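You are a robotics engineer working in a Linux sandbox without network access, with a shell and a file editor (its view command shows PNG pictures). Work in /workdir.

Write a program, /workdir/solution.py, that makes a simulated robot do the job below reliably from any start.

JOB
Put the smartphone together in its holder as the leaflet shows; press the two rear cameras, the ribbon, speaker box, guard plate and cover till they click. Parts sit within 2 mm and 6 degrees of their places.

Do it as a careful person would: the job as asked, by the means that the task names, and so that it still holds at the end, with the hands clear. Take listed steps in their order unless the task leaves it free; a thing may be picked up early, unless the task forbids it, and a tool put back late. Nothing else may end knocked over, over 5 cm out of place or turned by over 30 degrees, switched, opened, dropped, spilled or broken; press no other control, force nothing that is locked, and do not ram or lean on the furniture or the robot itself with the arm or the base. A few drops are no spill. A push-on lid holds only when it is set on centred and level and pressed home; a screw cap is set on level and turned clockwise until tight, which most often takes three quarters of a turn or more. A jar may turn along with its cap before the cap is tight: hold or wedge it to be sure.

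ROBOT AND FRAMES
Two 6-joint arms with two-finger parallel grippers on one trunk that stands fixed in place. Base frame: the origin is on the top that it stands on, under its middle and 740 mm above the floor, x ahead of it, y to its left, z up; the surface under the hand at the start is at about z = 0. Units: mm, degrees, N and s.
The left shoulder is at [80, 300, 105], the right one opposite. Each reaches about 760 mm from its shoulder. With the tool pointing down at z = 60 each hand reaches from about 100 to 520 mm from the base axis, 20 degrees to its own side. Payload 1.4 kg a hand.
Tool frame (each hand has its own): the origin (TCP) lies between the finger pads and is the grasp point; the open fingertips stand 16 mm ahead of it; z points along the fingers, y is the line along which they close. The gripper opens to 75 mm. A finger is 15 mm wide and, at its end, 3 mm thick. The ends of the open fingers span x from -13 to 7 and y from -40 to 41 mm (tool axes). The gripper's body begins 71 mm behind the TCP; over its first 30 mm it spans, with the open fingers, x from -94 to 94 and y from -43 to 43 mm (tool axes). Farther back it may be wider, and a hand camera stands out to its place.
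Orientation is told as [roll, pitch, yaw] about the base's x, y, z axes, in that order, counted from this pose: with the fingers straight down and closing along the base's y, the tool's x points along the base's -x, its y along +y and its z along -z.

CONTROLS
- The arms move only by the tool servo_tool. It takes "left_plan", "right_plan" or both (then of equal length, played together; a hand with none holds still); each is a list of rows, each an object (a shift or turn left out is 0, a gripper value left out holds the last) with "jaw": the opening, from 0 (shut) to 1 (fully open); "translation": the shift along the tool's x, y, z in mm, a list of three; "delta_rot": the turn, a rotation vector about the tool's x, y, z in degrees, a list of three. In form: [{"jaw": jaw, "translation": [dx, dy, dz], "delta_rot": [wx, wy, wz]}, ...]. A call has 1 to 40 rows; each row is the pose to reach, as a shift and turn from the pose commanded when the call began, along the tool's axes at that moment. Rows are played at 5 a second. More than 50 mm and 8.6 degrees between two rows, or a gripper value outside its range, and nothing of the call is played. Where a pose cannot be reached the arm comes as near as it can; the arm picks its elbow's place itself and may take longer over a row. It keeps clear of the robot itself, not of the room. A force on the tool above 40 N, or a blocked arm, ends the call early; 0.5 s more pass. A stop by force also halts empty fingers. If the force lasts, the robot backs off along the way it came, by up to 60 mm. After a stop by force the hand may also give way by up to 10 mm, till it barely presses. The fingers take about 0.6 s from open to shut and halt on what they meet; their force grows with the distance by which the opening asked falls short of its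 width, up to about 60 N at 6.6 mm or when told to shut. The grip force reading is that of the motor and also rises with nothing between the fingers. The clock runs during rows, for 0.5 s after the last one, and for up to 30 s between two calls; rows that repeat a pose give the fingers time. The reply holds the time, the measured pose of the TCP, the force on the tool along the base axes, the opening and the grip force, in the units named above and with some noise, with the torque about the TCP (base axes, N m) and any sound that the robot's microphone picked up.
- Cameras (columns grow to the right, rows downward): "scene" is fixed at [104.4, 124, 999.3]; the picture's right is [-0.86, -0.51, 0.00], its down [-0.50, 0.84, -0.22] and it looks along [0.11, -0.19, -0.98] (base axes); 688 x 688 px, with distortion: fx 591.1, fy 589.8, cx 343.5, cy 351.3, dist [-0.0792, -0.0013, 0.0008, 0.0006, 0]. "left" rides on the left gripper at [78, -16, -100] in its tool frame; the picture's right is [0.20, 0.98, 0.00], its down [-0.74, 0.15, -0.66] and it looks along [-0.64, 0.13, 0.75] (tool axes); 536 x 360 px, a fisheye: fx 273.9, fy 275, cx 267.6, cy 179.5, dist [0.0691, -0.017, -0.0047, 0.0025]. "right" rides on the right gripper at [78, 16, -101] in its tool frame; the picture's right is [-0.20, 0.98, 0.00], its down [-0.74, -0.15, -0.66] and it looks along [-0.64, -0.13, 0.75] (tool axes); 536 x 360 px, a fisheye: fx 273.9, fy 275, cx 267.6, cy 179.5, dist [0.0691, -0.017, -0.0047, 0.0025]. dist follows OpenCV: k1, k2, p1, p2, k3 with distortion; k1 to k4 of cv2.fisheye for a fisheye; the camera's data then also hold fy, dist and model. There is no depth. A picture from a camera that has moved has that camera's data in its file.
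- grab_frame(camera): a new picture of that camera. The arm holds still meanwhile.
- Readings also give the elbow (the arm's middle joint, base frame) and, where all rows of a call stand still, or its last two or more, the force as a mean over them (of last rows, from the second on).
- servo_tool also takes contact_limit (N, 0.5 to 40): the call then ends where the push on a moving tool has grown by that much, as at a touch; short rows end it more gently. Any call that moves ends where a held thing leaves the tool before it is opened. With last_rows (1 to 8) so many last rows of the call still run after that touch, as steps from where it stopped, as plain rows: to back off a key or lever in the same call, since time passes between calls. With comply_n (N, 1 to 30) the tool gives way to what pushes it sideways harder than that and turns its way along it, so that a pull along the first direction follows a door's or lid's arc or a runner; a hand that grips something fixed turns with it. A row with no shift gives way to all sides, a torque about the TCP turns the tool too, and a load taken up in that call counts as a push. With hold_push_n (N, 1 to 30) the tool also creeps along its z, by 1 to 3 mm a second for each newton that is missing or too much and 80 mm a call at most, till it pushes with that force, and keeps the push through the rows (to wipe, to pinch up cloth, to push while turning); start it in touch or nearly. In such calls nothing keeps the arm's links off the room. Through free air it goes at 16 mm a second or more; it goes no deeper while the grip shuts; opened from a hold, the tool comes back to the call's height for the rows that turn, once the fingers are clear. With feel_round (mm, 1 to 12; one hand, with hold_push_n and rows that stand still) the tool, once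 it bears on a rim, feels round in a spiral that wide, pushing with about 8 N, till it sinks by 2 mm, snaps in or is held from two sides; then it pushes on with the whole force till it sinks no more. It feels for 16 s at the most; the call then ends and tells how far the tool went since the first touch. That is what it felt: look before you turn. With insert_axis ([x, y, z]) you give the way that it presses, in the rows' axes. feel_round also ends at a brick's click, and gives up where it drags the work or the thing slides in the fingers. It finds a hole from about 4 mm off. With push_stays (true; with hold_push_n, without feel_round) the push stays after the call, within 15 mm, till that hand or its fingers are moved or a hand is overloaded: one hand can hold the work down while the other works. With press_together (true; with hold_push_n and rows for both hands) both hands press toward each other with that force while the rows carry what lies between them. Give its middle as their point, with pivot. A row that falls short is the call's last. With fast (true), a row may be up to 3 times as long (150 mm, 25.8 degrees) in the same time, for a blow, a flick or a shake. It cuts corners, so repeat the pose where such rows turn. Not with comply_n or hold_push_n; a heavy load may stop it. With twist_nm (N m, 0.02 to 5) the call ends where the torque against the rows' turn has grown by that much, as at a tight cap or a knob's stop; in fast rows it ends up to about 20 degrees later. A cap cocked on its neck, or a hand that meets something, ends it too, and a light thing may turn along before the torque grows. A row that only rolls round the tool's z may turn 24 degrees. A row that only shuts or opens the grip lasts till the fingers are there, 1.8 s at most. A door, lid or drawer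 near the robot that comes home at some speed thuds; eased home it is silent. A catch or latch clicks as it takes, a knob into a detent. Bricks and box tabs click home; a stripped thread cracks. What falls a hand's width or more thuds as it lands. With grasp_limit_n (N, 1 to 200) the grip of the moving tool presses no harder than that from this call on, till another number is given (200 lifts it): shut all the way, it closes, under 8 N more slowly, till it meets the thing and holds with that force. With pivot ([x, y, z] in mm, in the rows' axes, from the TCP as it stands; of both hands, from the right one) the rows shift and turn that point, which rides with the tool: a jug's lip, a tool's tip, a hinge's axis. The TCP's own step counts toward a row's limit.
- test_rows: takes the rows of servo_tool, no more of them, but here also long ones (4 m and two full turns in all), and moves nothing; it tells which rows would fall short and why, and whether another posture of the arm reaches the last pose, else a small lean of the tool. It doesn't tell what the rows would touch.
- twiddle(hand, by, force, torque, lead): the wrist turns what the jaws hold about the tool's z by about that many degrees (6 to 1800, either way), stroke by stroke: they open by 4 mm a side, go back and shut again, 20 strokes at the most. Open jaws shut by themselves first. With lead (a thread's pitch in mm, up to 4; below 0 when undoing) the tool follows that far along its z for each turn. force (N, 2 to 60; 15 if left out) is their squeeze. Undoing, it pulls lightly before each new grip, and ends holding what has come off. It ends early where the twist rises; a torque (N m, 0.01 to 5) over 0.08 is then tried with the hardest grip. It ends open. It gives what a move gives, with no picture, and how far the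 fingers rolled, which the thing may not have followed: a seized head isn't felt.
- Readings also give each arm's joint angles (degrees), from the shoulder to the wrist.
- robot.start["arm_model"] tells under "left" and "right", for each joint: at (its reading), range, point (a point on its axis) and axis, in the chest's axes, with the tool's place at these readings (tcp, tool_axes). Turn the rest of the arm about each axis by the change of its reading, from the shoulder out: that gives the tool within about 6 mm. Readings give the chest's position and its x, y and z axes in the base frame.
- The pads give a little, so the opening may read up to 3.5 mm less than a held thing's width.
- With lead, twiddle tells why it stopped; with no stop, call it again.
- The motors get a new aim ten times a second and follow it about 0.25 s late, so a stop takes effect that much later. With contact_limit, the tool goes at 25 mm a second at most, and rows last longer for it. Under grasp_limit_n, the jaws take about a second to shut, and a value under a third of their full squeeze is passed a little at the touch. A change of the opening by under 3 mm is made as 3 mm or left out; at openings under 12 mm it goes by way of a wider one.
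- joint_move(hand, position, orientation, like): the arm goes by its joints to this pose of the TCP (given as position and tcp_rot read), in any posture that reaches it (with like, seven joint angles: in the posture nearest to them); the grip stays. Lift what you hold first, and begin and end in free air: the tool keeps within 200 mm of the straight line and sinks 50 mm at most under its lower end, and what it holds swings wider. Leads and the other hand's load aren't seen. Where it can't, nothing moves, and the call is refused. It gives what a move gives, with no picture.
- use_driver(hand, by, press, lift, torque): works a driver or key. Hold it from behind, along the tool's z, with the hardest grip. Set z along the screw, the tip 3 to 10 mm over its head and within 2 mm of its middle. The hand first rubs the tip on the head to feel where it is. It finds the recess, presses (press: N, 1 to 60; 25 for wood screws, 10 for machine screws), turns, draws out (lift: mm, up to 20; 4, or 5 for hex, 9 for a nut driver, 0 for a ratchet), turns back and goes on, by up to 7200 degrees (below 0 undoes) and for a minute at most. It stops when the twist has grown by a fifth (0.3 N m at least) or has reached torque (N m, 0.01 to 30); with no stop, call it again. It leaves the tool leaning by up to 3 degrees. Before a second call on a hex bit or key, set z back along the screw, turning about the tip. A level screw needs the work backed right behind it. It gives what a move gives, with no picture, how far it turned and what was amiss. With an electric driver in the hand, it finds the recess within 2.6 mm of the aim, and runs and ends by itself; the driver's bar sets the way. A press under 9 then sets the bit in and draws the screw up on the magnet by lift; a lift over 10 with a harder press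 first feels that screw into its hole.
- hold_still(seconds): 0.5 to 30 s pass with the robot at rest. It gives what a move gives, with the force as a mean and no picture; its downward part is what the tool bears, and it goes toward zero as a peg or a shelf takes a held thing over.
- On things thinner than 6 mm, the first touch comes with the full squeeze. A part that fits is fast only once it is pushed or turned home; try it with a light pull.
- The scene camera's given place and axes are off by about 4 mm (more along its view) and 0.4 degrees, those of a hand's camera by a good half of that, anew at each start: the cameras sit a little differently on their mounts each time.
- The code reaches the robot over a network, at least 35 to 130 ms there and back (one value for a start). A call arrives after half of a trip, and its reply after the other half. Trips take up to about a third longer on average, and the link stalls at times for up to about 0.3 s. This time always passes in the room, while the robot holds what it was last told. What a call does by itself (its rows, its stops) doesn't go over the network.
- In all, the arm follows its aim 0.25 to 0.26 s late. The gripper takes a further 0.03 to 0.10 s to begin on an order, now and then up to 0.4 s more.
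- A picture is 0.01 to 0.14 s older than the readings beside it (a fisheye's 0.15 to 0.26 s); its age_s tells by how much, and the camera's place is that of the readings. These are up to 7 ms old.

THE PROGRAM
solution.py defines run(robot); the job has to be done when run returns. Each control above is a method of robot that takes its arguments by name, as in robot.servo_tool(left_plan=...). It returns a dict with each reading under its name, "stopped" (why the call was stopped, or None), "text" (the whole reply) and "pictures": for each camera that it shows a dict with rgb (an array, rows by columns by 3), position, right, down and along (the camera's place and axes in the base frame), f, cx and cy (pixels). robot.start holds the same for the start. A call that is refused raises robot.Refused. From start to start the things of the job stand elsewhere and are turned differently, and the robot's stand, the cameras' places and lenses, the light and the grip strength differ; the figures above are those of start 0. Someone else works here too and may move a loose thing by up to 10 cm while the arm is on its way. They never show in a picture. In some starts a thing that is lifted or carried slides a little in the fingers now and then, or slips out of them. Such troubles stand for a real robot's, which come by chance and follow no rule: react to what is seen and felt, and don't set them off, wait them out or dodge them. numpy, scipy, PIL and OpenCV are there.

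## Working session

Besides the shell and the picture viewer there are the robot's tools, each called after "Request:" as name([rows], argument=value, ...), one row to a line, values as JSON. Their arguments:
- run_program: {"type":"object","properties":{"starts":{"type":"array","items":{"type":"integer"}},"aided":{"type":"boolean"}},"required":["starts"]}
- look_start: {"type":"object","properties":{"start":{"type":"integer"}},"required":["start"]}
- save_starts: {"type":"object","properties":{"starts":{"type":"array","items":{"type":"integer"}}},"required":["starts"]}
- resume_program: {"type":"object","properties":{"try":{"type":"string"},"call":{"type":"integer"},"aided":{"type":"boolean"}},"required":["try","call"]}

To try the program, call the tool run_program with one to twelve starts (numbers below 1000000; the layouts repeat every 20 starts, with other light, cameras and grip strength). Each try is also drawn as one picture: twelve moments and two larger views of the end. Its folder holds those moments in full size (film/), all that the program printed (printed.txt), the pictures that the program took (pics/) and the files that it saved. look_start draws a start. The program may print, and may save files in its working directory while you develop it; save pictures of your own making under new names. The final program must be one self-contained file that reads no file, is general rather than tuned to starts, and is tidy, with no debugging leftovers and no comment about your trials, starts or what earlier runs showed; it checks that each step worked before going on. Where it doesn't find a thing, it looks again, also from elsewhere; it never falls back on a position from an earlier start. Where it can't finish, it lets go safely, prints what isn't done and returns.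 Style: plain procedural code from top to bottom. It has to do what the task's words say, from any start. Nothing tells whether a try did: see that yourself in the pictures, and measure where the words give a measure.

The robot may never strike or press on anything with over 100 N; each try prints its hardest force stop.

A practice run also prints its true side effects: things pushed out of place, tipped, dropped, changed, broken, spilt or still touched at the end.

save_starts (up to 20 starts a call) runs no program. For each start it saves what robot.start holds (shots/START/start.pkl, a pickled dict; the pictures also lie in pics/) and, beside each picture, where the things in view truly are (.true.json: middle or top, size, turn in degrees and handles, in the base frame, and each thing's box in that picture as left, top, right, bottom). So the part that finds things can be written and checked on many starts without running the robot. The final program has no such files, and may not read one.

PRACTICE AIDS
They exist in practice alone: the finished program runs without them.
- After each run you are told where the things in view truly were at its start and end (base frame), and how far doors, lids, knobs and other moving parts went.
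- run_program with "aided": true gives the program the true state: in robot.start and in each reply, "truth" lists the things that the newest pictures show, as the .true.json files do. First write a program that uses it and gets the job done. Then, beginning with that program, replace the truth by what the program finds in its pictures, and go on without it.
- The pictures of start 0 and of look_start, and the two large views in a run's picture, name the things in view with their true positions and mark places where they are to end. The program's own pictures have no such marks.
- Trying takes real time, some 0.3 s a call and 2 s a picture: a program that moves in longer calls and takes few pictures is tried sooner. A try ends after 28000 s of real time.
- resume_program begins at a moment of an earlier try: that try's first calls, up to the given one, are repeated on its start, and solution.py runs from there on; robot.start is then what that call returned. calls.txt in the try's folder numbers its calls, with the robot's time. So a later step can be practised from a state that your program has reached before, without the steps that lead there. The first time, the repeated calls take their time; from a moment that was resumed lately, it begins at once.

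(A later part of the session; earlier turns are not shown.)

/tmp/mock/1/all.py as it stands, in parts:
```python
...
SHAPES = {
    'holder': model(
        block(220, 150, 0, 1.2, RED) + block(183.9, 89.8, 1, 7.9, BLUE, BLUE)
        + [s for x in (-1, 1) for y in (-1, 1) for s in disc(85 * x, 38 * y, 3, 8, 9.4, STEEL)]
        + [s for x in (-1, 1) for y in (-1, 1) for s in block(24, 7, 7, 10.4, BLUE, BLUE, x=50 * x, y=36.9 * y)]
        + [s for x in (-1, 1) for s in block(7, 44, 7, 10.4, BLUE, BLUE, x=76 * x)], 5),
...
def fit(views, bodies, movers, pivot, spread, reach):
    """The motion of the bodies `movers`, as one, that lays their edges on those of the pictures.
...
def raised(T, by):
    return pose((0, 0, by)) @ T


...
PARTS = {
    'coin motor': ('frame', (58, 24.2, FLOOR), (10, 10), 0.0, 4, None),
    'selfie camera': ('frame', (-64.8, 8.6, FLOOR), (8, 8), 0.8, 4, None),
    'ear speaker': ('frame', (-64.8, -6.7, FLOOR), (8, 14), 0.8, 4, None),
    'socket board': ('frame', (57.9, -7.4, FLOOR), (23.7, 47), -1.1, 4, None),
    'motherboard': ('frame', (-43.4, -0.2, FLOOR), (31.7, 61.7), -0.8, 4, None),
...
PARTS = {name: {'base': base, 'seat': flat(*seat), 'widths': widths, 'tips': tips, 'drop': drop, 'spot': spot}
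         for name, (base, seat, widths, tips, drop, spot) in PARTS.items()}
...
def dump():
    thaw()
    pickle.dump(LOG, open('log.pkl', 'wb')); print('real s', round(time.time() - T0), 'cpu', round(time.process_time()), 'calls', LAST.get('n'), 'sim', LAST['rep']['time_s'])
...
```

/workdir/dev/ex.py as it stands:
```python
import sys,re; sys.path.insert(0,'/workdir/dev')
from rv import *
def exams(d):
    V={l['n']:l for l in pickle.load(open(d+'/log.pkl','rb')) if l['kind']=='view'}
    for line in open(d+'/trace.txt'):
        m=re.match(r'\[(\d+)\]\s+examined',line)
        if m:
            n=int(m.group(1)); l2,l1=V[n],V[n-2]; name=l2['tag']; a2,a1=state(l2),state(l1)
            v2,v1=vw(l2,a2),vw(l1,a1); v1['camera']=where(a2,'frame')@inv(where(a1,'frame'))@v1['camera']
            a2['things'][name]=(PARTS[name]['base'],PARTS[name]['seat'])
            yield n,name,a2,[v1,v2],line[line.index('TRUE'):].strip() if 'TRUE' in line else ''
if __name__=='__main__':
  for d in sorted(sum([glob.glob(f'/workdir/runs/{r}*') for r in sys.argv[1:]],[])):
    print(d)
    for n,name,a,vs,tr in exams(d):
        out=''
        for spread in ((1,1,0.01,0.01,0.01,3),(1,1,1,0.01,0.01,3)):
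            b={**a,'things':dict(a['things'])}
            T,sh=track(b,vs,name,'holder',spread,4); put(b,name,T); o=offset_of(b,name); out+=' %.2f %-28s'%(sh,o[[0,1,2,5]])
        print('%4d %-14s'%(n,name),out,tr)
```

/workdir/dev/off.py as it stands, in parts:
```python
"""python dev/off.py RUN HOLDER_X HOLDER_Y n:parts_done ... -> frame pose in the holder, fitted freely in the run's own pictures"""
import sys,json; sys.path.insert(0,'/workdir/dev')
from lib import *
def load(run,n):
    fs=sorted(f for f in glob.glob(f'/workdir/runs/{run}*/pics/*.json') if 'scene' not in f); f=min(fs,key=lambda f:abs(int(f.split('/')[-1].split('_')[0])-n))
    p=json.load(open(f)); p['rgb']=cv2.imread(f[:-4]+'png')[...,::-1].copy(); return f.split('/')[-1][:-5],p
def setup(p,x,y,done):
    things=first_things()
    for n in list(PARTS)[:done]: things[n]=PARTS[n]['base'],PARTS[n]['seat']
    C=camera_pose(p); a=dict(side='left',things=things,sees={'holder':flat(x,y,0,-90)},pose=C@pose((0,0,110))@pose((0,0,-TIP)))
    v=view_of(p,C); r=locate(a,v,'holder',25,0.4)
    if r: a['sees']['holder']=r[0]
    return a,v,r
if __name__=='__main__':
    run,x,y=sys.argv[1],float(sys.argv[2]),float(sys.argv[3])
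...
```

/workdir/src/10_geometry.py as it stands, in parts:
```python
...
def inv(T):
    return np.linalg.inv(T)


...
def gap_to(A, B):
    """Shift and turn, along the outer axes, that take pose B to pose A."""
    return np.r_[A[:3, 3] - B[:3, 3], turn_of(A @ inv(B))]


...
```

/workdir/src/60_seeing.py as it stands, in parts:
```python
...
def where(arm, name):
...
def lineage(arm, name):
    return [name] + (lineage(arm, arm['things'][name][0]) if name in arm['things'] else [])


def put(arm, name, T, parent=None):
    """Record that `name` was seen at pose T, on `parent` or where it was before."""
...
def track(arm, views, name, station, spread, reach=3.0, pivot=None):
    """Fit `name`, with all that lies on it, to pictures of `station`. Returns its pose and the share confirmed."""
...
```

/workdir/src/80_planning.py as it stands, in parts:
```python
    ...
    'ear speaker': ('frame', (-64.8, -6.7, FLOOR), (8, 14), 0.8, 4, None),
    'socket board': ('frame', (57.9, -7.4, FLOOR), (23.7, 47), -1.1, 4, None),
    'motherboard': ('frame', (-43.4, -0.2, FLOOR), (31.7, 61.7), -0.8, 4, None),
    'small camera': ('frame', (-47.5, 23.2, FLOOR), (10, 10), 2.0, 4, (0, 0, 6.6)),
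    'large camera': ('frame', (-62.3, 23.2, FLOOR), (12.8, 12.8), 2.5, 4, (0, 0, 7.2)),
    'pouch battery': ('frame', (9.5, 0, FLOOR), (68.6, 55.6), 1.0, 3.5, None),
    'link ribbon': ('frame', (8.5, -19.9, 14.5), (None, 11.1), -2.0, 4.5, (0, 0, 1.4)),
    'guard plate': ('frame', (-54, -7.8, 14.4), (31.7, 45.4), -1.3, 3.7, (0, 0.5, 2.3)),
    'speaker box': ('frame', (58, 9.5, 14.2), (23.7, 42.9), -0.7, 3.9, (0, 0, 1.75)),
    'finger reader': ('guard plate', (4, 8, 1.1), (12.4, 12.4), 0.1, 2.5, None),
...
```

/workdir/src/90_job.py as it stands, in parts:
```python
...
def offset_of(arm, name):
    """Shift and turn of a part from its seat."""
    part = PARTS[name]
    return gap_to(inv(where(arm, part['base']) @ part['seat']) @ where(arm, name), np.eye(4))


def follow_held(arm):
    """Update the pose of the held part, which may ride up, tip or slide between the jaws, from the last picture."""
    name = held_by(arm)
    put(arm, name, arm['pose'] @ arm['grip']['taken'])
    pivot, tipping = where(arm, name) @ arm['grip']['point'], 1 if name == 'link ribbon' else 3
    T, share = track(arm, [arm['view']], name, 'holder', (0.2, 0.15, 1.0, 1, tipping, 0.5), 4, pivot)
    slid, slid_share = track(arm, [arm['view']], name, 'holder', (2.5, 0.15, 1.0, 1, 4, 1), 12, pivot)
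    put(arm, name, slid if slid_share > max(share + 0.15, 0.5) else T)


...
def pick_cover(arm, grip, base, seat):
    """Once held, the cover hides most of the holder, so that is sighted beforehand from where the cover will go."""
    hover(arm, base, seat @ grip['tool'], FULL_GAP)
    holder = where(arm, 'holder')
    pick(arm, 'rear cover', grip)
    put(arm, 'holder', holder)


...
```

View /tmp/a.png

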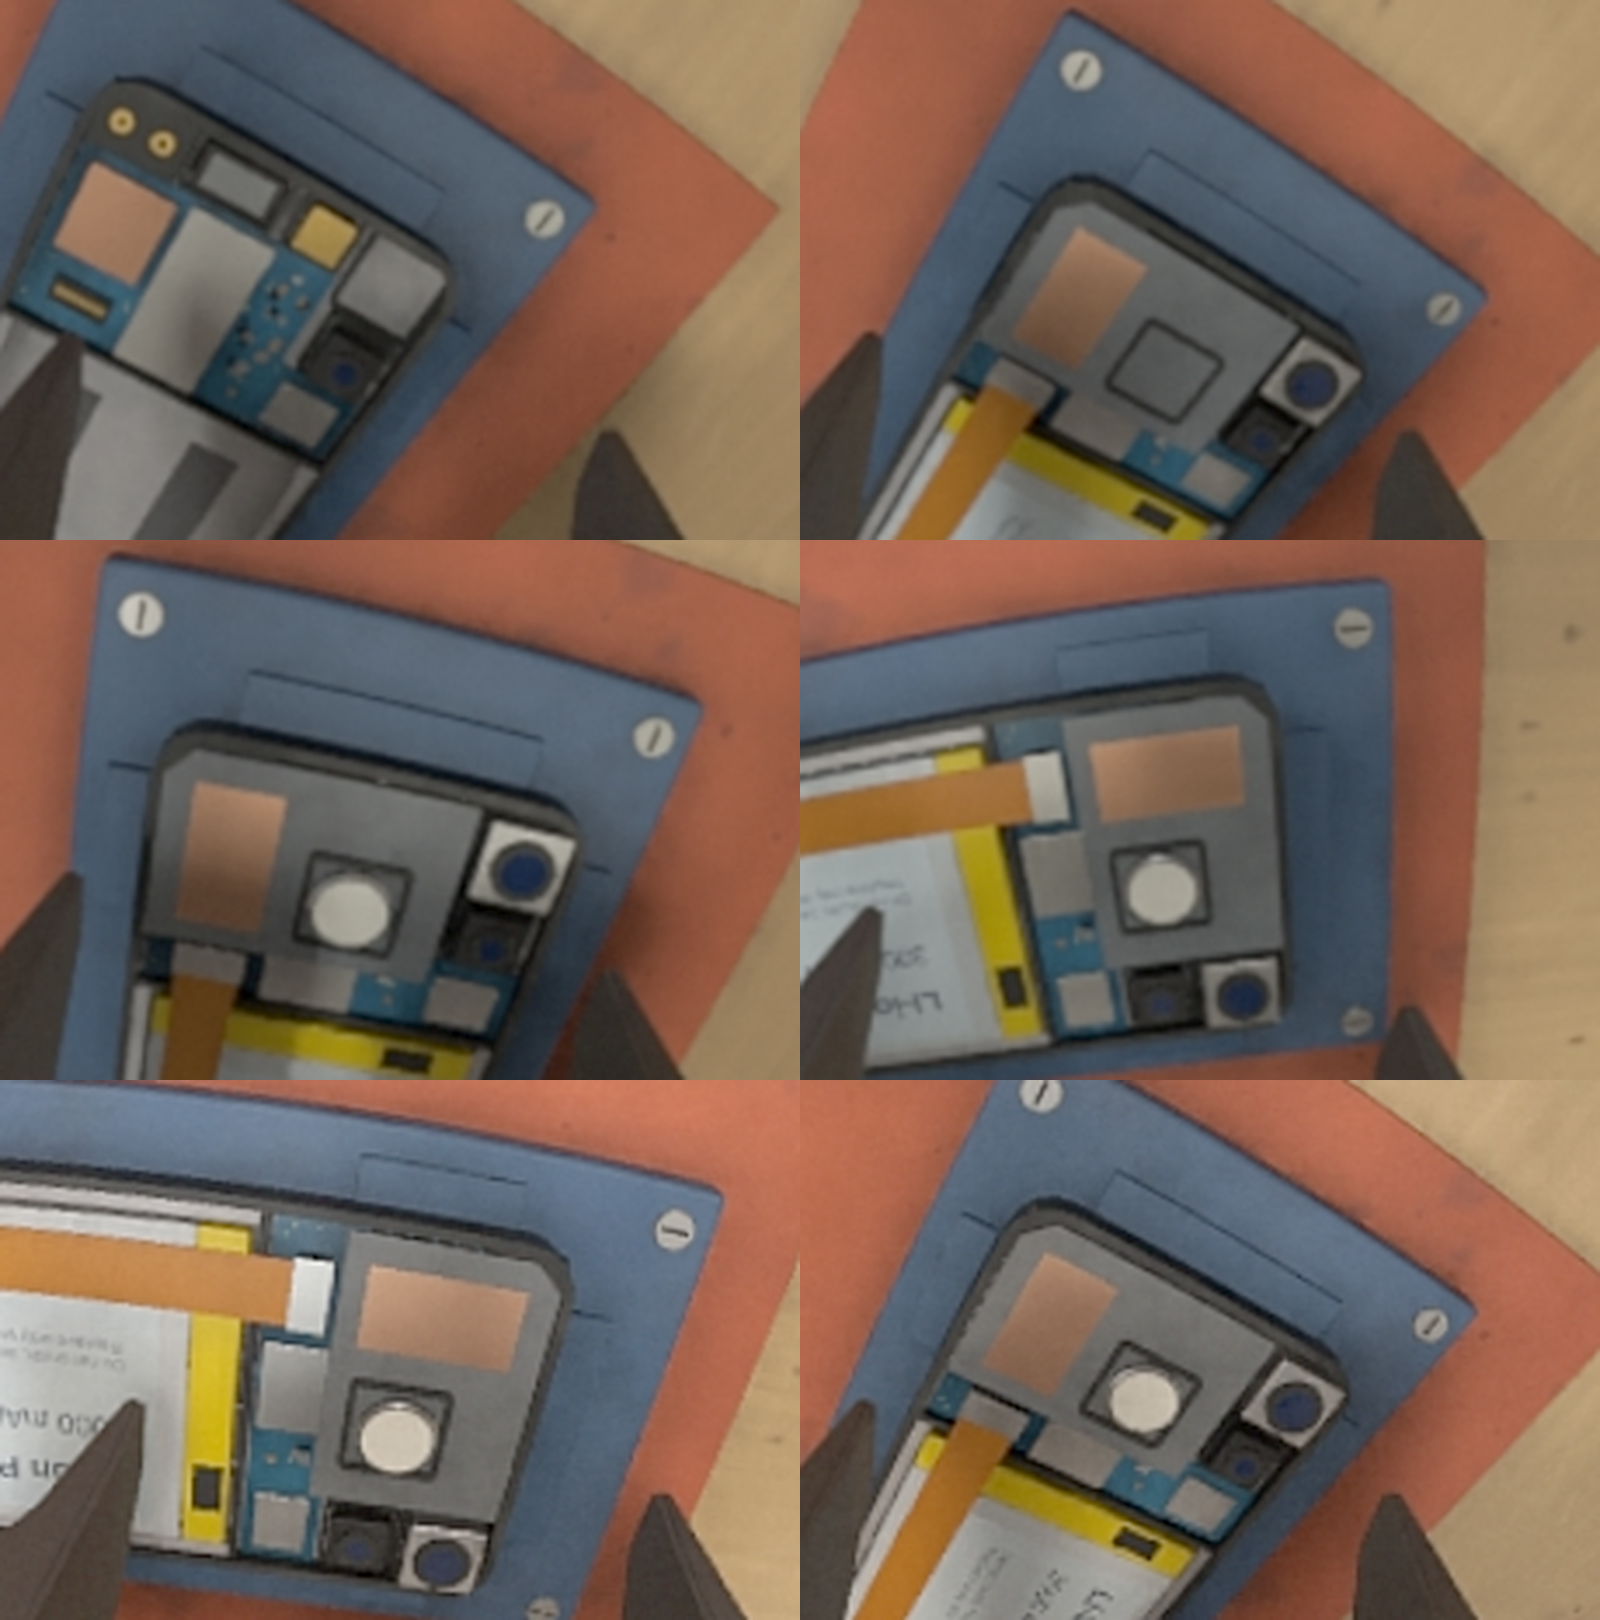

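```bash
cd /workdir && cat src/30_vision.py | sed -n 1,237p
```

```text
# ---------------------------------------------------------------- cameras


def project(lens, X):
    """Pixels of points given in the camera's axes."""
    d = lens['dist']
    r = np.hypot(X[..., 0], X[..., 1]) + 1e-9
    if lens['model'] == 'fisheye':
        a = np.arctan2(r, X[..., 2])
        s = a * (1 + a * a * (d[0] + a * a * (d[1] + a * a * (d[2] + a * a * d[3])))) / r
        x, y = X[..., 0] * s, X[..., 1] * s
    else:
        z = np.maximum(X[..., 2], r * 0.7)
        x, y = X[..., 0] / z, X[..., 1] / z
        q = x * x + y * y
        s = 1 + q * (d[0] + q * (d[1] + q * d[4]))
        x, y = x * s + 2 * d[2] * x * y + d[3] * (q + 2 * x * x), y * s + d[2] * (q + 2 * y * y) + 2 * d[3] * x * y
    return np.stack([lens['f'] * x + lens['cx'], lens['fy'] * y + lens['cy']], -1)


def rays_of(lens, pixels):
    """Unit rays through the pixels of a hand camera."""
    d = lens['dist']
    x, y = (pixels[..., 0] - lens['cx']) / lens['f'], (pixels[..., 1] - lens['cy']) / lens['fy']
    r = np.hypot(x, y) + 1e-9
    a = r
    for _ in range(5):
        a = r / (1 + a * a * (d[0] + a * a * (d[1] + a * a * (d[2] + a * a * d[3]))))
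    return np.stack([x / r * np.sin(a), y / r * np.sin(a), np.cos(a)], -1)


def camera_pose(picture):
    T = np.eye(4)
    T[:3, :3] = Rotation.from_matrix(np.array([picture['right'], picture['down'], picture['along']]).T).as_matrix()
    T[:3, 3] = picture['position']
    return T


def in_picture(view, pixels):
    return ((pixels > 4) & (pixels < np.array(view['image'].shape[1::-1]) - 5)).all(-1)


def sample(image, pixels):
    pixels = pixels.astype(np.float32)
    return cv2.remap(image, pixels[..., 0], pixels[..., 1], cv2.INTER_CUBIC, borderMode=cv2.BORDER_REPLICATE)


def cast(rays, bodies):
    """Colour, distance and body number met by each ray. Bodies are (model, pose in the camera's axes)."""
    shape = rays.shape[:-1]
    rays = rays.reshape(-1, 3)
    colour = np.tile(np.r_[WOOD, 0.0], (len(rays), 1))
    depth, owner = np.full(len(rays), np.inf), np.full(len(rays), -1)
    for number, (body, T) in enumerate(bodies):
        eye, local = inv(T)[:3, 3], rays @ T[:3, :3]
        for s in body['solids']:
            away = s['middle'] - eye
            clear = away @ away - s['radius'] ** 2
            near = np.flatnonzero(local @ away > np.sqrt(clear)) if clear > 0 else np.arange(len(rays))
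            if not len(near):
                continue
            normals = s['planes'][:, :3]
            slope = normals @ local[near].T + 1e-12
            t = -(normals @ eye + s['planes'][:, 3])[:, None] / slope
            entries = np.where(slope < 0, t, -np.inf)
            enter, leave = entries.max(0), np.where(slope > 0, t, np.inf).min(0)
            hit = (enter < leave) & (enter > 0) & (enter < depth[near])
            on_top = normals[entries[:, hit].argmax(0), 2] > 0.9
            depth[near[hit]], owner[near[hit]] = enter[hit], number
            colour[near[hit]] = np.where(on_top[:, None], s['top'], s['side'])
    return colour.reshape(shape + (4,)), depth.reshape(shape), owner.reshape(shape)


# ---------------------------------------------------------------- fitting models to edges

GAMMA = 2.0  # blur acts on the light itself, so bright areas grow at the cost of dark ones


def edge_scores(view, bodies, movers, reach, blur=0.8):
    """How well the picture matches the models across each visible edge point of the bodies `movers`, for
    shifts of up to `reach` pixels."""
    lens = view['lens']
    X = np.concatenate([apply(bodies[k][1], bodies[k][0]['points']) for k in movers])
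    along = np.concatenate([bodies[k][0]['tangents'] @ bodies[k][1][:3, :3].T for k in movers])
    at = project(lens, X)
    keep = np.flatnonzero(in_picture(view, at))
    distance = np.linalg.norm(X[keep], axis=1)
    keep = keep[cast(X[keep] / distance[:, None], bodies)[1] > distance - 0.05]
    if len(keep) < 3:
        return None
    X, at = X[keep], at[keep]
    along = project(lens, X + 0.1 * along[keep]) - at
    along /= np.linalg.norm(along, axis=1, keepdims=True) + 1e-9
    across = along[:, ::-1] * (1, -1)
    step = blur / 2
    half = np.arange(-8.5, 9) * step
    colours = cast(rays_of(lens, at[:, None] + half[:, None] * across[:, None]), bodies)[0]
    colours = np.array([colours[..., :3] * (1 + shine * colours[..., 3:]) for shine in (-0.4, 0.25)])
    own = np.linalg.norm(colours[:, :, 9] - colours[:, :, 8], axis=2)
    expected = np.diff(gaussian_filter1d(colours ** GAMMA, 2.2, axis=2, mode='nearest') ** (1 / GAMMA), axis=2)
    window = np.exp(-0.5 * (np.arange(-8, 9) / 4.0) ** 2)[:, None]
    n = int(np.ceil(reach / step))
    line = at[:, None] + (np.arange(-8.5 - n, 9 + n) * step)[:, None] * across[:, None]
    seen = sum(sample(view['image'], line + k * blur * along[:, None]) for k in (-1, 0, 1)) / 3
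    seen = np.diff(gaussian_filter1d(seen, 2 * np.sqrt(max(0.1, 1 - (0.8 / blur) ** 2)), axis=1, mode='nearest'), axis=1)
    seen = np.lib.stride_tricks.sliding_window_view(seen, 17, axis=1)
    strength = np.sqrt((window * expected ** 2).sum((2, 3))) + 1e-6
    match = (np.einsum('nsck,vnkc->vns', seen, window * expected) / strength[..., None]).max(0)
    energy = np.einsum('nsck,k->ns', seen ** 2, window[:, 0])
    good = ((own > 20) & (strength > 6)).any(0)
    if good.sum() < 3:
        return None
    return {'X': X[good], 'at': at[good], 'across': across[good], 'step': step,
            'match': match[good], 'score': (match / np.sqrt(energy + 30))[good]}


def pixel_shifts(view, edges, T):
    """Pixels by which each edge point moves across its edge per mm and degree of pose T, in T's own axes."""
    columns = []
    for unit in np.eye(6) * 0.01:
        moved = apply(T @ pose(unit[:3], unit[3:]) @ inv(T), edges['X'])
        columns.append(((project(view['lens'], moved) - edges['at']) * edges['across']).sum(1) / 0.01)
    return np.array(columns).T


def nearest_peaks(edges, guess, radius):
    """Shift, in pixels, and score of the best match within `radius` of each guess."""
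    match, step = edges['match'], edges['step']
    shifts = (np.arange(match.shape[1]) - match.shape[1] // 2) * step
    peak = np.zeros(match.shape, bool)
    peak[:, 1:-1] = (match[:, 1:-1] >= match[:, :-2]) & (match[:, 1:-1] > match[:, 2:])
    merit = np.where(peak & (edges['score'] > 0.45), edges['score'], 0) * np.maximum(0, 1 - ((shifts - guess[:, None]) / radius) ** 2)
    k, rows = np.clip(merit.argmax(1), 1, len(shifts) - 2), np.arange(len(match))
    a, b, c = (match[rows, k + j] for j in (-1, 0, 1))
    fine = np.clip(0.5 * (a - c) / np.minimum(a - 2 * b + c, -1e-6), -1, 1)
    return shifts[k] + fine * step, np.where(merit[rows, k] > 0, edges['score'][rows, k], 0)


def best_guess(edges, spread, reach):
    """The change of pose, of many tried, under which the most edge points find a match."""
    J, merits = edges['shifts'], np.maximum(edges['score'], 0) ** 2
    scale = np.minimum(spread, reach / 2 / (np.sqrt((J ** 2).mean(0)) + 1e-6))
    best, last, rng = np.zeros((1, 6)), merits.shape[1] - 1, np.random.default_rng(0)
    for shrink in (1, 0.5, 0.25, 0.12):
        tries = np.r_[best, best[rng.integers(len(best), size=1500)] + rng.normal(size=(1500, 6)) * scale * shrink]
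        k = np.clip(np.rint(tries @ J.T / edges['step']).astype(int) + last // 2, 0, last)
        merit = merits[np.arange(len(J)), k].mean(1) - 0.004 * ((tries / spread) ** 2).sum(1)
        best = tries[np.argsort(-merit)[:12]]
    return best[0]


def fit(views, bodies, movers, pivot, spread, reach):
    """The motion of the bodies `movers`, as one, that lays their edges on those of the pictures.

    `spread` is the doubt about their pose (3 x mm, 3 x degrees) in the axes of `pivot`, and `reach` how many pixels
    away edges are sought. Also returns the share of the edge points that were confirmed."""
    spread, total, motion = np.maximum(spread, 1e-3), np.zeros(6), np.eye(4)
    for r in [r for r in (reach, reach / 3) if r > 3.5] + [3.0, 1.6]:
        found = []
        for view in views:
            to_camera = inv(view['camera'])
            posed = [(body, to_camera @ motion @ T if k in movers else to_camera @ T) for k, (body, T) in enumerate(bodies)]
            edges = edge_scores(view, posed + view['blockers'], movers, r + 1, max(0.8, r / 10))
            if edges is not None:
                found.append({**edges, 'shifts': pixel_shifts(view, edges, to_camera @ motion @ pivot)})
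        if not found:
            return motion, 0.0
        edges = {key: np.concatenate([e[key] for e in found]) for key in ('match', 'score', 'shifts')}
        J, edges['step'] = edges['shifts'], found[0]['step']
        change = best_guess(edges, spread, r) if r == reach and r > 3.5 else np.zeros(6)
        for radius in np.geomspace(min(r, 4.0), max(1.0, min(r, 4.0) / 2.5), 5):
            shift, score = nearest_peaks(edges, J @ change, radius * 1.3)
            miss = shift - J @ change
            weight = score ** 3 / (1 + (miss / (radius / 3)) ** 2) / 0.4 ** 2
            normal = J.T @ (weight[:, None] * J) + np.diag(spread ** -2.0)
            change = np.linalg.solve(normal, J.T @ (weight * shift) - total / spread ** 2)
        motion, total = motion @ pivot @ pose(change[:3], change[3:]) @ inv(pivot), total + change
    return motion, np.mean((score > 0.6) & (abs(miss) < 0.7))


# ---------------------------------------------------------------- searching a picture


def hues(image):
    """Red and blue as against green, and brightness, on a scale on which the light only adds a constant."""
    logs = np.log(np.maximum(image, 0) + 20).astype(np.float32)
    return np.dstack([logs[..., 0] - logs[..., 1], logs[..., 2] - logs[..., 1], logs[..., 1] / 2])


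def tints(image, valid, width):
    """The hues of an image as differences from the surroundings."""
    planes = hues(image) * valid[..., None]
    weight = cv2.GaussianBlur(valid.astype(np.float32), (0, 0), width) + 1e-4
    return ((planes - cv2.GaussianBlur(planes, (0, 0), width) / weight[..., None]) * valid[..., None]).astype(np.float32)


def ground_grid(half, step):
    x, y = np.meshgrid(*(np.arange(-int(h / step), int(h / step) + 1) * step for h in half))
    return np.dstack([x, y, np.zeros_like(x)])


def search(view, bodies, area, half, count, ground=WOOD):
    """Where the bodies, posed about their common origin, are seen within `half` (x, y) of the pose `area` and on
    its plane, in any heading. Returns the poses of the `count` best matches, the best first."""
    size = abs(np.concatenate([apply(T, body['points']) for body, T in bodies])).max(0)
    step = max(0.6, np.sqrt(size[0] * size[1]) / 20)
    grid = ground_grid(size[:2] + 5 * step, step / 3)
    rays = grid - (0, 0, 3000)
    colours, _, owner = cast(rays / np.linalg.norm(rays, axis=2, keepdims=True), [(b, pose((0, 0, -3000)) @ T) for b, T in bodies])
    colours = cv2.GaussianBlur(np.where(owner[..., None] < 0, ground, colours[..., :3]), (0, 0), 2.5)
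    reach = int(np.hypot(*size[:2]) / step) + 6
    points = ground_grid(np.array(half) + reach * step, step)
    X = apply(inv(view['camera']) @ area, points + (0, 0, size[2] * 0.7))
    at = project(view['lens'], X)
    valid = in_picture(view, at) & (X[..., 2] > 0.4 * np.linalg.norm(X, axis=2))
    if view['blockers']:
        clear = cast(X / np.linalg.norm(X, axis=2, keepdims=True), view['blockers'])[2] < 0
        valid &= cv2.erode(clear.astype(np.uint8), np.ones((3, 3))) > 0
    image = tints(cv2.GaussianBlur(sample(cv2.GaussianBlur(view['image'], (0, 0), 0.8), at), (0, 0), 0.6), valid, 5)
    energy = (image ** 2).sum(2)
    best, heading = -1.0, 0
    for yaw in range(-180, 180, 6):
        spots = apply(flat(0, 0, 0, -yaw), ground_grid([(reach + 0.5) * step] * 2, step))[..., :2] * 3 / step
        inside = (abs(spots) < np.array(grid.shape[1::-1]) // 2).all(2)
        pattern = tints(sample(colours, spots + np.array(grid.shape[1::-1]) // 2), inside, 5)
        own = (pattern ** 2).sum()
        local = np.maximum(cv2.matchTemplate(energy, inside.astype(np.float32), cv2.TM_CCORR), 0)
        score = cv2.matchTemplate(image, pattern, cv2.TM_CCORR) / np.sqrt(own * (local + 0.1 * own))
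        best, heading = np.maximum(best, score), np.where(score > best, yaw, heading)
    found = []
    for _ in range(count):
        row, column = np.unravel_index(best.argmax(), best.shape)
        found.append(area @ flat(*points[row + reach, column + reach], heading[row, column]))
        cv2.circle(best, (int(column), int(row)), int(max(min(size[:2]), 8) / step), -1, -1)
    return found
```

```bash
cd /workdir && cat > dev/hts2.py <<'E'
"""python dev/hts2.py RUN X Y done pic,pic,... -> heights over their seats in the HOLDER, each body fitted by itself, cameras from the holder alone"""
import sys; sys.path.insert(0,'/workdir/dev')
from off import *
def measure(run,x,y,done,pics,names):
    views=[];A=None
    for n in pics:
        f,p=load(run,n); a,v,r=setup(p,x,y,done)
        if not r: print(f,'none'); continue
        for _ in range(3):
            al=[k for k in SHAPES if lineage(a,k)[-1]=='holder']
            m,s=fit([v],[(SHAPES[k],where(a,k)) for k in al],[al.index('holder')],where(a,'holder'),np.array([1,1,1,.5,.5,.5]),3)
            a['sees']['holder']=m@where(a,'holder')
        v['camera']=inv(where(a,'holder'))@v['camera']; views.append(v); A=a
    A['sees']['holder']=np.eye(4)
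    al=[k for k in SHAPES if lineage(A,k)[-1]=='holder']
    for name in names:
        if name not in al: continue
        B=[(SHAPES[k],where(A,k)) for k in al]; i=al.index(name); T0=B[i][1]
        small=abs(SHAPES[name]['points']).max()<20
        for _ in range(3):
            m,s=fit(views,B,[i],B[i][1],np.array([1,1,1.5,.01 if small else 1,.01 if small else 1,1]),3); B[i]=(B[i][0],m@B[i][1])
        print('   %-15s'%name,'%.2f'%s,np.round(gap_to(B[i][1],T0),2))
if __name__=='__main__':
    print(sys.argv[1],sys.argv[5])
    measure(sys.argv[1],float(sys.argv[2]),float(sys.argv[3]),int(sys.argv[4]),list(map(int,sys.argv[5].split(','))),['frame','guard plate','large camera','motherboard','link ribbon','pouch battery','socket board','speaker box','rear cover'])
E
python dev/hts2.py 037_start718 293 59 12 529,531,558; python dev/hts2.py 037_start701 293 -24 12 462,464,468; python dev/hts2.py 037_start704 293 87 12 718,720,725; python dev/hts2.py 037_start718 293 59 10 453,455,458; python dev/hts2.py 037_start718 293 59 9 401,403,405,426;
```

```text
037_start718 529,531,558
   frame           0.60 [ 0.33  0.37  0.47  0.99 -0.12  0.02]
   guard plate     0.78 [ 0.29 -0.    1.04 -0.08  0.64  0.52]
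   large camera    0.76 [ 0.33  0.4  -0.22  0.   -0.    0.46]
   motherboard     0.92 [ 1.    0.71 -0.14  0.59  0.1   0.41]
   link ribbon     0.71 [ 0.38  0.21  0.07 -0.67  0.28 -0.23]
   pouch battery   0.75 [ 0.67  0.65 -0.11  0.4  -0.29  0.2 ]
   socket board    0.00 [ 0.69 -0.28  0.32 -0.01  0.09  0.16]
   speaker box     0.77 [ 0.37  0.26 -0.11 -0.17 -0.82  0.46]
037_start701 462,464,468
   frame           0.67 [ 0.59  0.12 -0.45  0.48 -0.28 -0.12]
   guard plate     0.84 [ 0.36 -0.03 -0.16 -0.05  1.06  0.08]
   large camera    0.78 [ 0.19  0.16  0.06  0.    0.   -0.01]
   motherboard     0.92 [ 0.41  0.63  0.    0.12 -0.29 -0.51]
   link ribbon     0.64 [ 0.24 -0.13 -0.04 -0.61  0.18 -0.17]
   pouch battery   0.84 [ 0.38 -0.03  0.01  0.16 -0.    0.26]
   socket board    0.53 [ 0.62 -0.37 -0.46  0.16 -0.09  1.6 ]
   speaker box     0.74 [ 0.31 -0.26 -0.17  0.1  -0.57  0.1 ]
037_start704 718,720,725
   frame           0.70 [ 0.34  0.01  0.04  0.32 -0.13  0.25]
   guard plate     0.78 [ 0.44 -0.29 -0.1  -0.21  0.8   0.43]
   large camera    0.76 [0.11 0.02 0.   0.   0.   0.03]
   motherboard     0.78 [ 0.45 -0.37  0.3   0.24 -0.88  0.53]
   link ribbon     0.71 [ 0.27 -0.09  0.14 -1.64  0.2  -0.06]
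   pouch battery   0.81 [-0.12 -0.39  0.22 -0.02 -0.09  0.15]
   socket board    0.65 [ 0.55  0.05 -0.35  0.14 -0.53  1.31]
   speaker box     0.79 [ 0.22  0.11  0.06 -0.05 -1.01  0.23]
037_start718 453,455,458
   frame           0.70 [ 0.34  0.23  0.16  0.11 -0.15 -0.04]
   guard plate     0.82 [0.39 0.2  1.21 0.71 1.41 0.49]
   large camera    0.80 [0.26 0.32 0.09 0.   0.   0.07]
   motherboard     0.83 [ 0.9   0.77 -0.09  0.68 -1.36 -0.19]
   link ribbon     0.79 [ 0.34  0.17  0.1  -0.56  0.39 -0.18]
   pouch battery   0.64 [ 0.39  1.21  0.2   2.78 -0.18  1.22]
   socket board    0.83 [ 0.75  0.73  0.08  0.95 -0.29 -0.07]
037_start718 401,403,405,426
   frame           0.49 [-0.35 -0.34  0.33  0.15  0.39  0.1 ]
   large camera    0.50 [ 0.12 -0.33  0.57 -0.    0.   -1.13]
   motherboard     0.67 [ 0.02 -0.18  0.44  0.21 -0.39 -1.02]
   link ribbon     0.76 [-0.58 -0.62  1.22 -3.05 -0.03 -0.48]
   pouch battery   0.87 [-0.74 -0.36  0.2   0.13 -0.31 -0.19]
   socket board    0.80 [-0.71 -0.44  0.48 -1.54 -1.46 -0.6 ]
```

```bash
cd /workdir && cat mk.sh; cat dev/trace*.py 2>/dev/null | head -90; ls dev; ls runs | awk -F_ '{print $1}' | uniq -c | tail -16; ls runs/035_* | head -20
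```

```text
#!/bin/sh
cd /workdir
if [ -n "$1" ]; then (cat src/[0-9]*.py dev/harness.py dev/spies.py; for f in "$@"; do [ $f = - ] || cat dev/$f.py; done) > solution.py; else cat src/[0-9]*.py | grep -v 'TRACE(' > solution.py; fi
python -m py_compile solution.py
ba.pkl
ba.py
ba2.py
ba3.py
bad.py
bare.py
blk.py
cam.py
cl.py
cl2.py
col.py
ct.py
ct2.py
e1.py
e10.py
e11.py
e12.py
e13.py
e14.py
e15.py
e16.py
e17.py
e18.py
e19.py
e2.py
e3.py
e4.py
e5.py
e6.py
e7.py
e8.py
e9.py
ex.py
ex2.py
final_037.py
fing.py
fitted.py
fric.py
full.py
gr.py
gs.py
harness.py
hb.py
hts.py
hts2.py
ident.py
kin.py
layouts.pkl
lib.py
like.py
mock.py
models_old.py
mont.py
off.py
onrest.py
orth.py
p2c.py
pl.py
pz.py
rec.py
rec1.py
rv.py
sfm.pkl
sfm.py
slips.py
spies.py
src_old
src_old2
src_old3
src_old4
src_old5
src_old6
st.py
stiff.py
sub.py
surv.py
t1.py
t2.py
t3.py
t4.py
t5.py
t6.py
t7.py
tr.py
tr.sh
x10.py
x18.py
xlib.py
yaw.py
zoom.py
      1 026
      6 027
      6 028
      6 029
     12 030
      8 031
      6 032
     12 033
      8 034
     12 035
     12 036
      6 037
      1 038
      1 039
      1 040
      1 041
runs/035_start500:
calls.txt
film
film.png
log.pkl
pics
printed.txt
solution.py
state_106.pkl
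state_132.pkl
state_158.pkl
state_192.pkl
state_231.pkl
state_24.pkl
state_255.pkl
state_289.pkl
state_329.pkl
state_367.pkl
state_397.pkl
state_46.pkl
```

```bash
cd /workdir && cat dev/spies.py dev/harness.py | head -150; cat dev/ex2.py | head -60; grep -n "guard" runs/035_start500/printed.txt | head -20
```

```text
spy('play', before=lambda *a, **k: thaw())
spy('install', before=lambda arms, name: (LAST.update(tag=name), say('==', name), checkpoint(arms)), after=lambda r, arms, name: r or say('FAILED', name))
spy('plan', after=lambda r, arms, name, failed: say('  NO PLAN') if r is None else say('  plan', r[0]['side'], r[1]['key'][1:], r[2], 'touch' * int(r[1]['touch'])))
spy('find_fingers', after=lambda r, arm, pic: r < 0.8 and say('fingers %.2f' % r))
spy('spot_station', after=lambda r, arms, st, spot, half: say('spot', st, np.round(spot), r and show(arms[0]['sees'][st])))
spy('spot_part', after=lambda r, arms, st, spot, half, least: say('spot', st, np.round(spot), '%.2f' % LAST['merit'], r and (arms[0]['things'][st][0], show(arms[0]['things'][st][1]), show(where(arms[0], st))), LAST.get('truth', {}).get(st)))
spy('locate', after=lambda r, arm, view, st, doubt, least: (r is None or r[1] < 0.6 or least == 0.66) and least != 0.65 and say('   sight', st, doubt, least, r and '%.2f' % r[1]))
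spy('bring', before=lambda *a: LAST.update(b0=LAST['n']), after=lambda r, arm, base, target, *a: say('  brought', miss_of(arm, base, target), 'calls', LAST['n'] - LAST['b0']))
spy('touch_down', before=lambda *a: LAST.update(b0=LAST['n']), after=lambda r, arm, base, target, *a: say('  touched', miss_of(arm, base, target), 'calls', LAST['n'] - LAST['b0']))
spy('follow_held', after=lambda r, arm, *a: say('  held %.2f' % LAST['share'], show(inv(arm['grip']['taken']) @ arm['things'][held_by(arm)][1]), 'gap', arm['gap'], truth(held_by(arm))))
spy('confirm', after=lambda r, arm, views, name, *a: say('  examined %.2f %.2f' % (LAST['share'], LAST['like']), offset_of(arm, name), truth(name)) if len(views) > 1 else say('  onrest %.2f %.2f' % (LAST['share'], LAST['like']), show(inv(flat(*ON_REST.get(name, (0, (0, 0)))[1])) @ on_station(arm, name))[[0, 1, 5]]))
spy('recognise', after=lambda r, *a: LAST.update(merit=r[0]))
TRACE = say
spy('track', after=lambda r, *a, **k: LAST.update(share=r[1])); spy('likeness', after=lambda r, *a, **k: LAST.update(like=r))
spy('press', before=lambda *a: say('  press'))
spy('nudge', before=lambda *a: say('  NUDGE'))
spy('ease', before=lambda arm, *a, **k: LAST.update(tip=apply(arm['pose'], (0, 0, TIP))), after=lambda r, arm, aim, rows=4, **k: rows == 8 and say('  dragged', apply(arm['pose'], (0, 0, TIP)) - LAST['tip']))
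spy('lose', before=lambda arms, name: (say('  LOST', name), checkpoint(arms)))
spy('observe'); spy('settle'); spy('pick'); spy('place'); spy('find')
_run = run
def run(robot):
    try: (experiment if 'experiment' in globals() else _run)(Spy(robot))
    finally: dump()


# ================================================================ dev harness
import pickle, time, traceback
np.set_printoptions(suppress=True, linewidth=200, precision=2)
LOG = []; T0 = time.time(); LAST = {'n': 0}; OUT = open('trace.txt', 'w')
def say(*a): print('[%d]' % (LAST['n'] + LAST.get('base', 0)), *a, file=OUT, flush=True)
class Spy:
    def __init__(s, r): s.r = r; s.start = r.start; s.Refused = r.Refused; s.n = 0
    def __getattr__(s, k):
        f = getattr(s.r, k)
        def g(**kw):
            rep = f(**kw); s.n += 1; LAST['n'] = s.n
            if rep.get('truth'): LAST['truth'] = {**LAST.get('truth', {}), **{t['name']: t for t in rep['truth']}}
            if k != 'grab_frame':
                LAST['rep'] = rep
                LOG.append(dict(kind='call', n=s.n + LAST.get('base', 0), name=k, kw=kw, rep={a: b for a, b in rep.items() if a not in ('pictures', 'truth')}))
            extra = [l for l in rep['text'].split('\n') if l and not l.startswith(('time_s', 'left_', 'right_', 'chest', 'left joints', 'right joints', 'taken', 'head pan'))]
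            if extra: say('   >>', ' | '.join(extra)[:200])
            return rep
        return g
_look = look
def look(arm):
    [freeze(l, True) for l in [l for l in LOG if l['kind'] == 'view'][-1:]]
    v = _look(arm); pic = {**v['lens'], 'rgb': cv2.imencode('.png', v['lens']['rgb'])[1]} if False else v['lens']
    LOG.append(dict(kind='view', n=LAST['n'] + LAST.get('base', 0), side=arm['side'], pic={k: x for k, x in pic.items() if k != 'rgb'}, jpg=cv2.imencode('.jpg', pic['rgb'], [1, 97, cv2.IMWRITE_JPEG_SAMPLING_FACTOR, 0x111111])[1], tag=LAST.get('tag'), arm=arm))
    freeze(LOG[-1])
    return v
def freeze(l, late=False):
    if 'arm' not in l: return
    a = l['arm']
    if not late:
        l.update(pose=a['pose'].copy(), mount=a['mount'].copy(), gap=a['gap'], aim=a['aim'].copy(), joints=a['joints'].copy(), before=(dict(a['things']), dict(a['sees'])), truth=LAST.get('truth'))
    else:
        l.update(after=(dict(a['things']), dict(a['sees']))); del l['arm']
def thaw(): [freeze(l, True) for l in [l for l in LOG if l['kind'] == 'view'][-1:]]
def dump():
    thaw()
    pickle.dump(LOG, open('log.pkl', 'wb')); print('real s', round(time.time() - T0), 'cpu', round(time.process_time()), 'calls', LAST.get('n'), 'sim', LAST['rep']['time_s'])
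def checkpoint(arms):
    pickle.dump([{k: v for k, v in a.items() if k not in ('robot', 'view')} for a in arms], open('state_%d.pkl' % (LAST['n'] + LAST.get('base', 0)), 'wb'))
def restore(robot, run, n):
    import glob
    arms = pickle.load(open(glob.glob('/workdir/runs/%s*/state_%d.pkl' % (run, n))[0], 'rb')); LAST['base'] = n
    for a in arms: a['robot'] = robot
    return arms
def show(T): return np.r_[T[:3, 3], turn_of(T)].round(2)
def truth(name):
    t = LAST.get('truth', {}).get(name); f = LAST.get('truth', {}).get('smartphone frame')
    return '' if t is None else 'TRUE tilt %s z %s yaw %s' % (t.get('tilt'), t.get('foot_top_z'), t['yaw'] - (f['yaw'] if f else 0))
def spy(fname, before=None, after=None):
    if fname not in globals(): return
    f = globals()[fname]
    def g(*a, **k):
        if before: before(*a, **k)
        try: r = f(*a, **k)
        except (Mishap, Gone) as e:
            if not getattr(e, 'told', False): say('  !!', fname, repr(e)); e.told = True
            raise
        if after: after(r, *a, **k)
        return r
    globals()[fname] = g
import sys; sys.path.insert(0,'/workdir/dev')
from ex import *
R={}
for d in sorted(glob.glob('/workdir/runs/035*'))[:8]:
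    for n,name,a,vs,tr in exams(d):
        if name not in POCKETS: continue
        b={**a,'things':dict(a['things'])}
        T,sh=track(b,vs,name,'holder',(1,1,0.1 if 'camera' not in name or 'selfie' in name else 1.3,0.5,0.5,3),4); put(b,name,T)
        R.setdefault(name,[]).append((sh,np.mean([likeness(b,v,name) for v in vs]),*offset_of(b,name)[[0,1,2,5]]))
for k,r in R.items(): r=np.array(r); print(k,'min',r.min(0)[:2],'mean',r.mean(0),'sd',r.std(0)[2:])
```

```bash
cd /workdir && cat dev/ex.py; cat dev/lib.py | head -40; ls runs/03[3-6]*/log.pkl | wc -l
```

```text
import sys,re; sys.path.insert(0,'/workdir/dev')
from rv import *
def exams(d):
    V={l['n']:l for l in pickle.load(open(d+'/log.pkl','rb')) if l['kind']=='view'}
    for line in open(d+'/trace.txt'):
        m=re.match(r'\[(\d+)\]\s+examined',line)
        if m:
            n=int(m.group(1)); l2,l1=V[n],V[n-2]; name=l2['tag']; a2,a1=state(l2),state(l1)
            v2,v1=vw(l2,a2),vw(l1,a1); v1['camera']=where(a2,'frame')@inv(where(a1,'frame'))@v1['camera']
            a2['things'][name]=(PARTS[name]['base'],PARTS[name]['seat'])
            yield n,name,a2,[v1,v2],line[line.index('TRUE'):].strip() if 'TRUE' in line else ''
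if __name__=='__main__':
  for d in sorted(sum([glob.glob(f'/workdir/runs/{r}*') for r in sys.argv[1:]],[])):
    print(d)
    for n,name,a,vs,tr in exams(d):
        out=''
        for spread in ((1,1,0.01,0.01,0.01,3),(1,1,1,0.01,0.01,3)):
            b={**a,'things':dict(a['things'])}
            T,sh=track(b,vs,name,'holder',spread,4); put(b,name,T); o=offset_of(b,name); out+=' %.2f %-28s'%(sh,o[[0,1,2,5]])
        print('%4d %-14s'%(n,name),out,tr)
import glob,pickle,sys,time
for _f in sorted(glob.glob('/workdir/src/[0-9]*.py')): exec(compile(open(_f).read(),_f,'exec'))
np.set_printoptions(suppress=True,linewidth=200,precision=2)
def save(o,f='/tmp/v.png'): cv2.imwrite(f,np.clip(o,0,255).astype(np.uint8)[...,::-1])
def render(view,bodies):
    h,w=view['image'].shape[:2]; uv=np.stack(np.meshgrid(np.arange(w),np.arange(h)),-1).astype(float)
    return cast(rays_of(view['lens'],uv),bodies)[0]
def zoom_pixels(view,P,half,n=300,up=None):
    """pixels of a virtual pinhole zoom on camera-frame point P"""
    z=np.array(P,float); z=z/np.linalg.norm(z); up=np.array([0,1,0.]) if up is None else up; x=np.cross(z,up); x/=np.linalg.norm(x); y=np.cross(z,x)
    hw,hh=(half,half) if np.isscalar(half) else half
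    u,v=np.meshgrid(np.linspace(-hw,hw,int(n*hw/hh)),np.linspace(-hh,hh,n))
    return project(view['lens'],np.array(P)+u[...,None]*x+v[...,None]*y)
def gam(o,gain=1.2): return np.clip(255*(np.maximum(o[...,:3],0)*gain/255.)**0.75,0,255).astype(np.uint8)
def pair(view,bodies,P,half,n=300,up=None):
    uv=zoom_pixels(view,P,half,n,up); return gam(sample(view['image'],uv)),gam(cast(rays_of(view['lens'],uv),bodies)[0])
def overlay(view,bodies,P,half,n=300,up=None,gain=1.2):
    uv=zoom_pixels(view,P,half,n,up); a=gam(sample(view['image'],uv),gain); c=cast(rays_of(view['lens'],uv),bodies)[0]
    e=(abs(np.diff(c,axis=0,append=c[-1:])).sum(2)+abs(np.diff(c,axis=1,append=c[:,-1:])).sum(2))>12
    a[e]=(a[e]*0.4+np.array([0,255,0])*0.6); return a
def tile(ims,cols):
    h=max(i.shape[0] for i in ims); w=max(i.shape[1] for i in ims); W=np.zeros((h*((len(ims)+cols-1)//cols),w*cols,3),np.uint8)
    for k,i in enumerate(ims): W[h*(k//cols):h*(k//cols)+i.shape[0],w*(k%cols):w*(k%cols)+i.shape[1]]=i
    return W
def ortho(v,O,xr,yr,z,res):
    x,y=np.meshgrid(np.arange(*xr,res),np.arange(yr[1],yr[0],-res)); X=apply(inv(v['C'])@O,np.stack([x,y,x*0+z],-1)); uv=project(v['view']['lens'],X).astype(np.float32)
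    o=sample(v['view']['image'],uv); m=cv2.remap(v['view']['free'].astype(np.float32),uv[...,0],uv[...,1],cv2.INTER_LINEAR); r=np.linalg.norm(X,axis=-1); h=apply(inv(O),v['C'][:3,3])[2]-z
    return o,m*(h/r*130/r)**6
def stack(vs,O,xr,yr,z,res,gain=1.5,step=10):
    a=[ortho(v,O,xr,yr,z,res) for v in vs]; o=sum(i*w[...,None] for i,w in a)/(sum(w for i,w in a)[...,None]+1e-12); o=gam(o,gain).copy()
    for x in range(int(np.ceil(xr[0]/step))*step,xr[1],step):
        cv2.putText(o,str(x),(int((x-xr[0])/res)-8,12),0,0.4,(255,255,0),1)
        for y in range(int(np.ceil(yr[0]/step))*step,yr[1],step): c=(int((x-xr[0])/res),int((yr[1]-y)/res)); cv2.circle(o,c,1,(0,255,0),-1); cv2.putText(o,str(y),(0,c[1]),0,0.4,(255,255,0),1)
    return o
def load_pic(f):
    import json
    p=json.load(open(f[:-4]+'.json')); p['rgb']=cv2.imread(f)[...,::-1].copy(); return p
TRACE = lambda *a: None; truth = lambda n: ''
def show(T): return np.r_[T[:3, 3], turn_of(T)].round(2)
43
```

```bash
cd /workdir && cat > dev/ex3.py <<'E'
import sys; sys.path.insert(0,'/workdir/dev')
from ex import *
PREV={'large camera':['small camera'],'pouch battery':['large camera'],'guard plate':['link ribbon'],'finger reader':['guard plate','speaker box'],'speaker box':['link ribbon']}
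def height(a,vs,name,z0,sz):
    b={**a,'things':dict(a['things']),'sees':dict(a['sees'])}
    P=PARTS[name]; b['things'][name]=(P['base'],raised(P['seat'],z0)); ws=[]
    for v in vs:
        c={**b,'things':dict(b['things']),'sees':dict(b['sees'])}
        put(c,'holder',track(c,[v],'holder','holder',[2]*3+[1]*3,3)[0]); put(c,'frame',track(c,[v],'frame','holder',(0.15,0.15,0.01,0.01,0.01,0.15))[0])
        ws.append({**v,'camera':where(b,'frame')@inv(where(c,'frame'))@v['camera']})
    T,sh=track(b,ws,name,'holder',(1,1,sz,0.5,0.5,3),4); put(b,name,T); return offset_of(b,name)[2]
R={}
for d in sorted(glob.glob('/workdir/runs/035*'))[int(sys.argv[1])::2]:
    for n,name,a,vs,tr in exams(d):
        if PARTS[name]['spot']: R.setdefault((name,'up'),[]).append(height(a,vs,name,0.65,0.6))
        a['things'][name]=(PARTS[name]['base'],raised(PARTS[name]['seat'],1.3*bool(PARTS[name]['spot'])))
        for k in PREV.get(name,[]): R.setdefault((k,'down'),[]).append(height(a,vs,k,0.65,0.6))
pickle.dump(R,open('/tmp/ex3_%s.pkl'%sys.argv[1],'wb'))
E
(OMP_NUM_THREADS=1 python dev/ex3.py 0 & OMP_NUM_THREADS=1 python dev/ex3.py 1; wait); python - <<'E'
import pickle,numpy as np
np.set_printoptions(suppress=True,linewidth=220,precision=2)
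a,b=(pickle.load(open(f'/tmp/ex3_{i}.pkl','rb')) for i in (0,1))
for k in sorted(a): print(k,np.sort(a[k]+b[k]))
E
```

```text
('guard plate', 'down') [0.09 0.19 0.19 0.2  0.2  0.2  0.2  0.22 0.28 0.34 0.35 0.4 ]
('guard plate', 'up') [-0.75  0.73  0.73  0.78  0.79  0.8   0.84  0.84  0.86  0.88  0.92  0.92  0.99]
('large camera', 'down') [-0.44 -0.22  0.04  0.05  0.09  0.11  0.14  0.14  0.15  0.21  0.33  0.34]
('large camera', 'up') [0.79 0.84 0.92 0.98 0.99 1.1  1.13 1.15 1.15 1.17 1.2  1.53]
('link ribbon', 'down') [-0.04 -0.03  0.01  0.01  0.1   0.1   0.12  0.12  0.13  0.14  0.14  0.14  0.17  0.18  0.18  0.19  0.2   0.2   0.2   0.21  0.22  0.23  0.27  0.35  0.4   0.4 ]
('link ribbon', 'up') [0.98 1.04 1.05 1.07 1.12 1.14 1.15 1.18 1.21 1.34 1.35 1.58]
('rear cover', 'up') [-0.31  0.31  0.59  0.66  0.69  0.7   0.72  0.72  0.74  0.75  0.78  0.81  0.82  1.29]
('small camera', 'down') [-0.34  0.17  0.18  0.88  1.34  1.39  1.68  2.07  2.26  2.29  2.3   2.64]
('small camera', 'up') [0.09 0.25 0.42 0.79 1.   1.08 1.12 1.22 1.26 2.24 2.75 3.27]
('speaker box', 'down') [0.13 0.21 0.27 0.29 0.3  0.33 0.38 0.43 0.44 0.45 0.5  0.67]
('speaker box', 'up') [0.8  0.86 0.87 0.93 0.94 0.99 1.01 1.02 1.03 1.03 1.21 1.22 1.24]
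```

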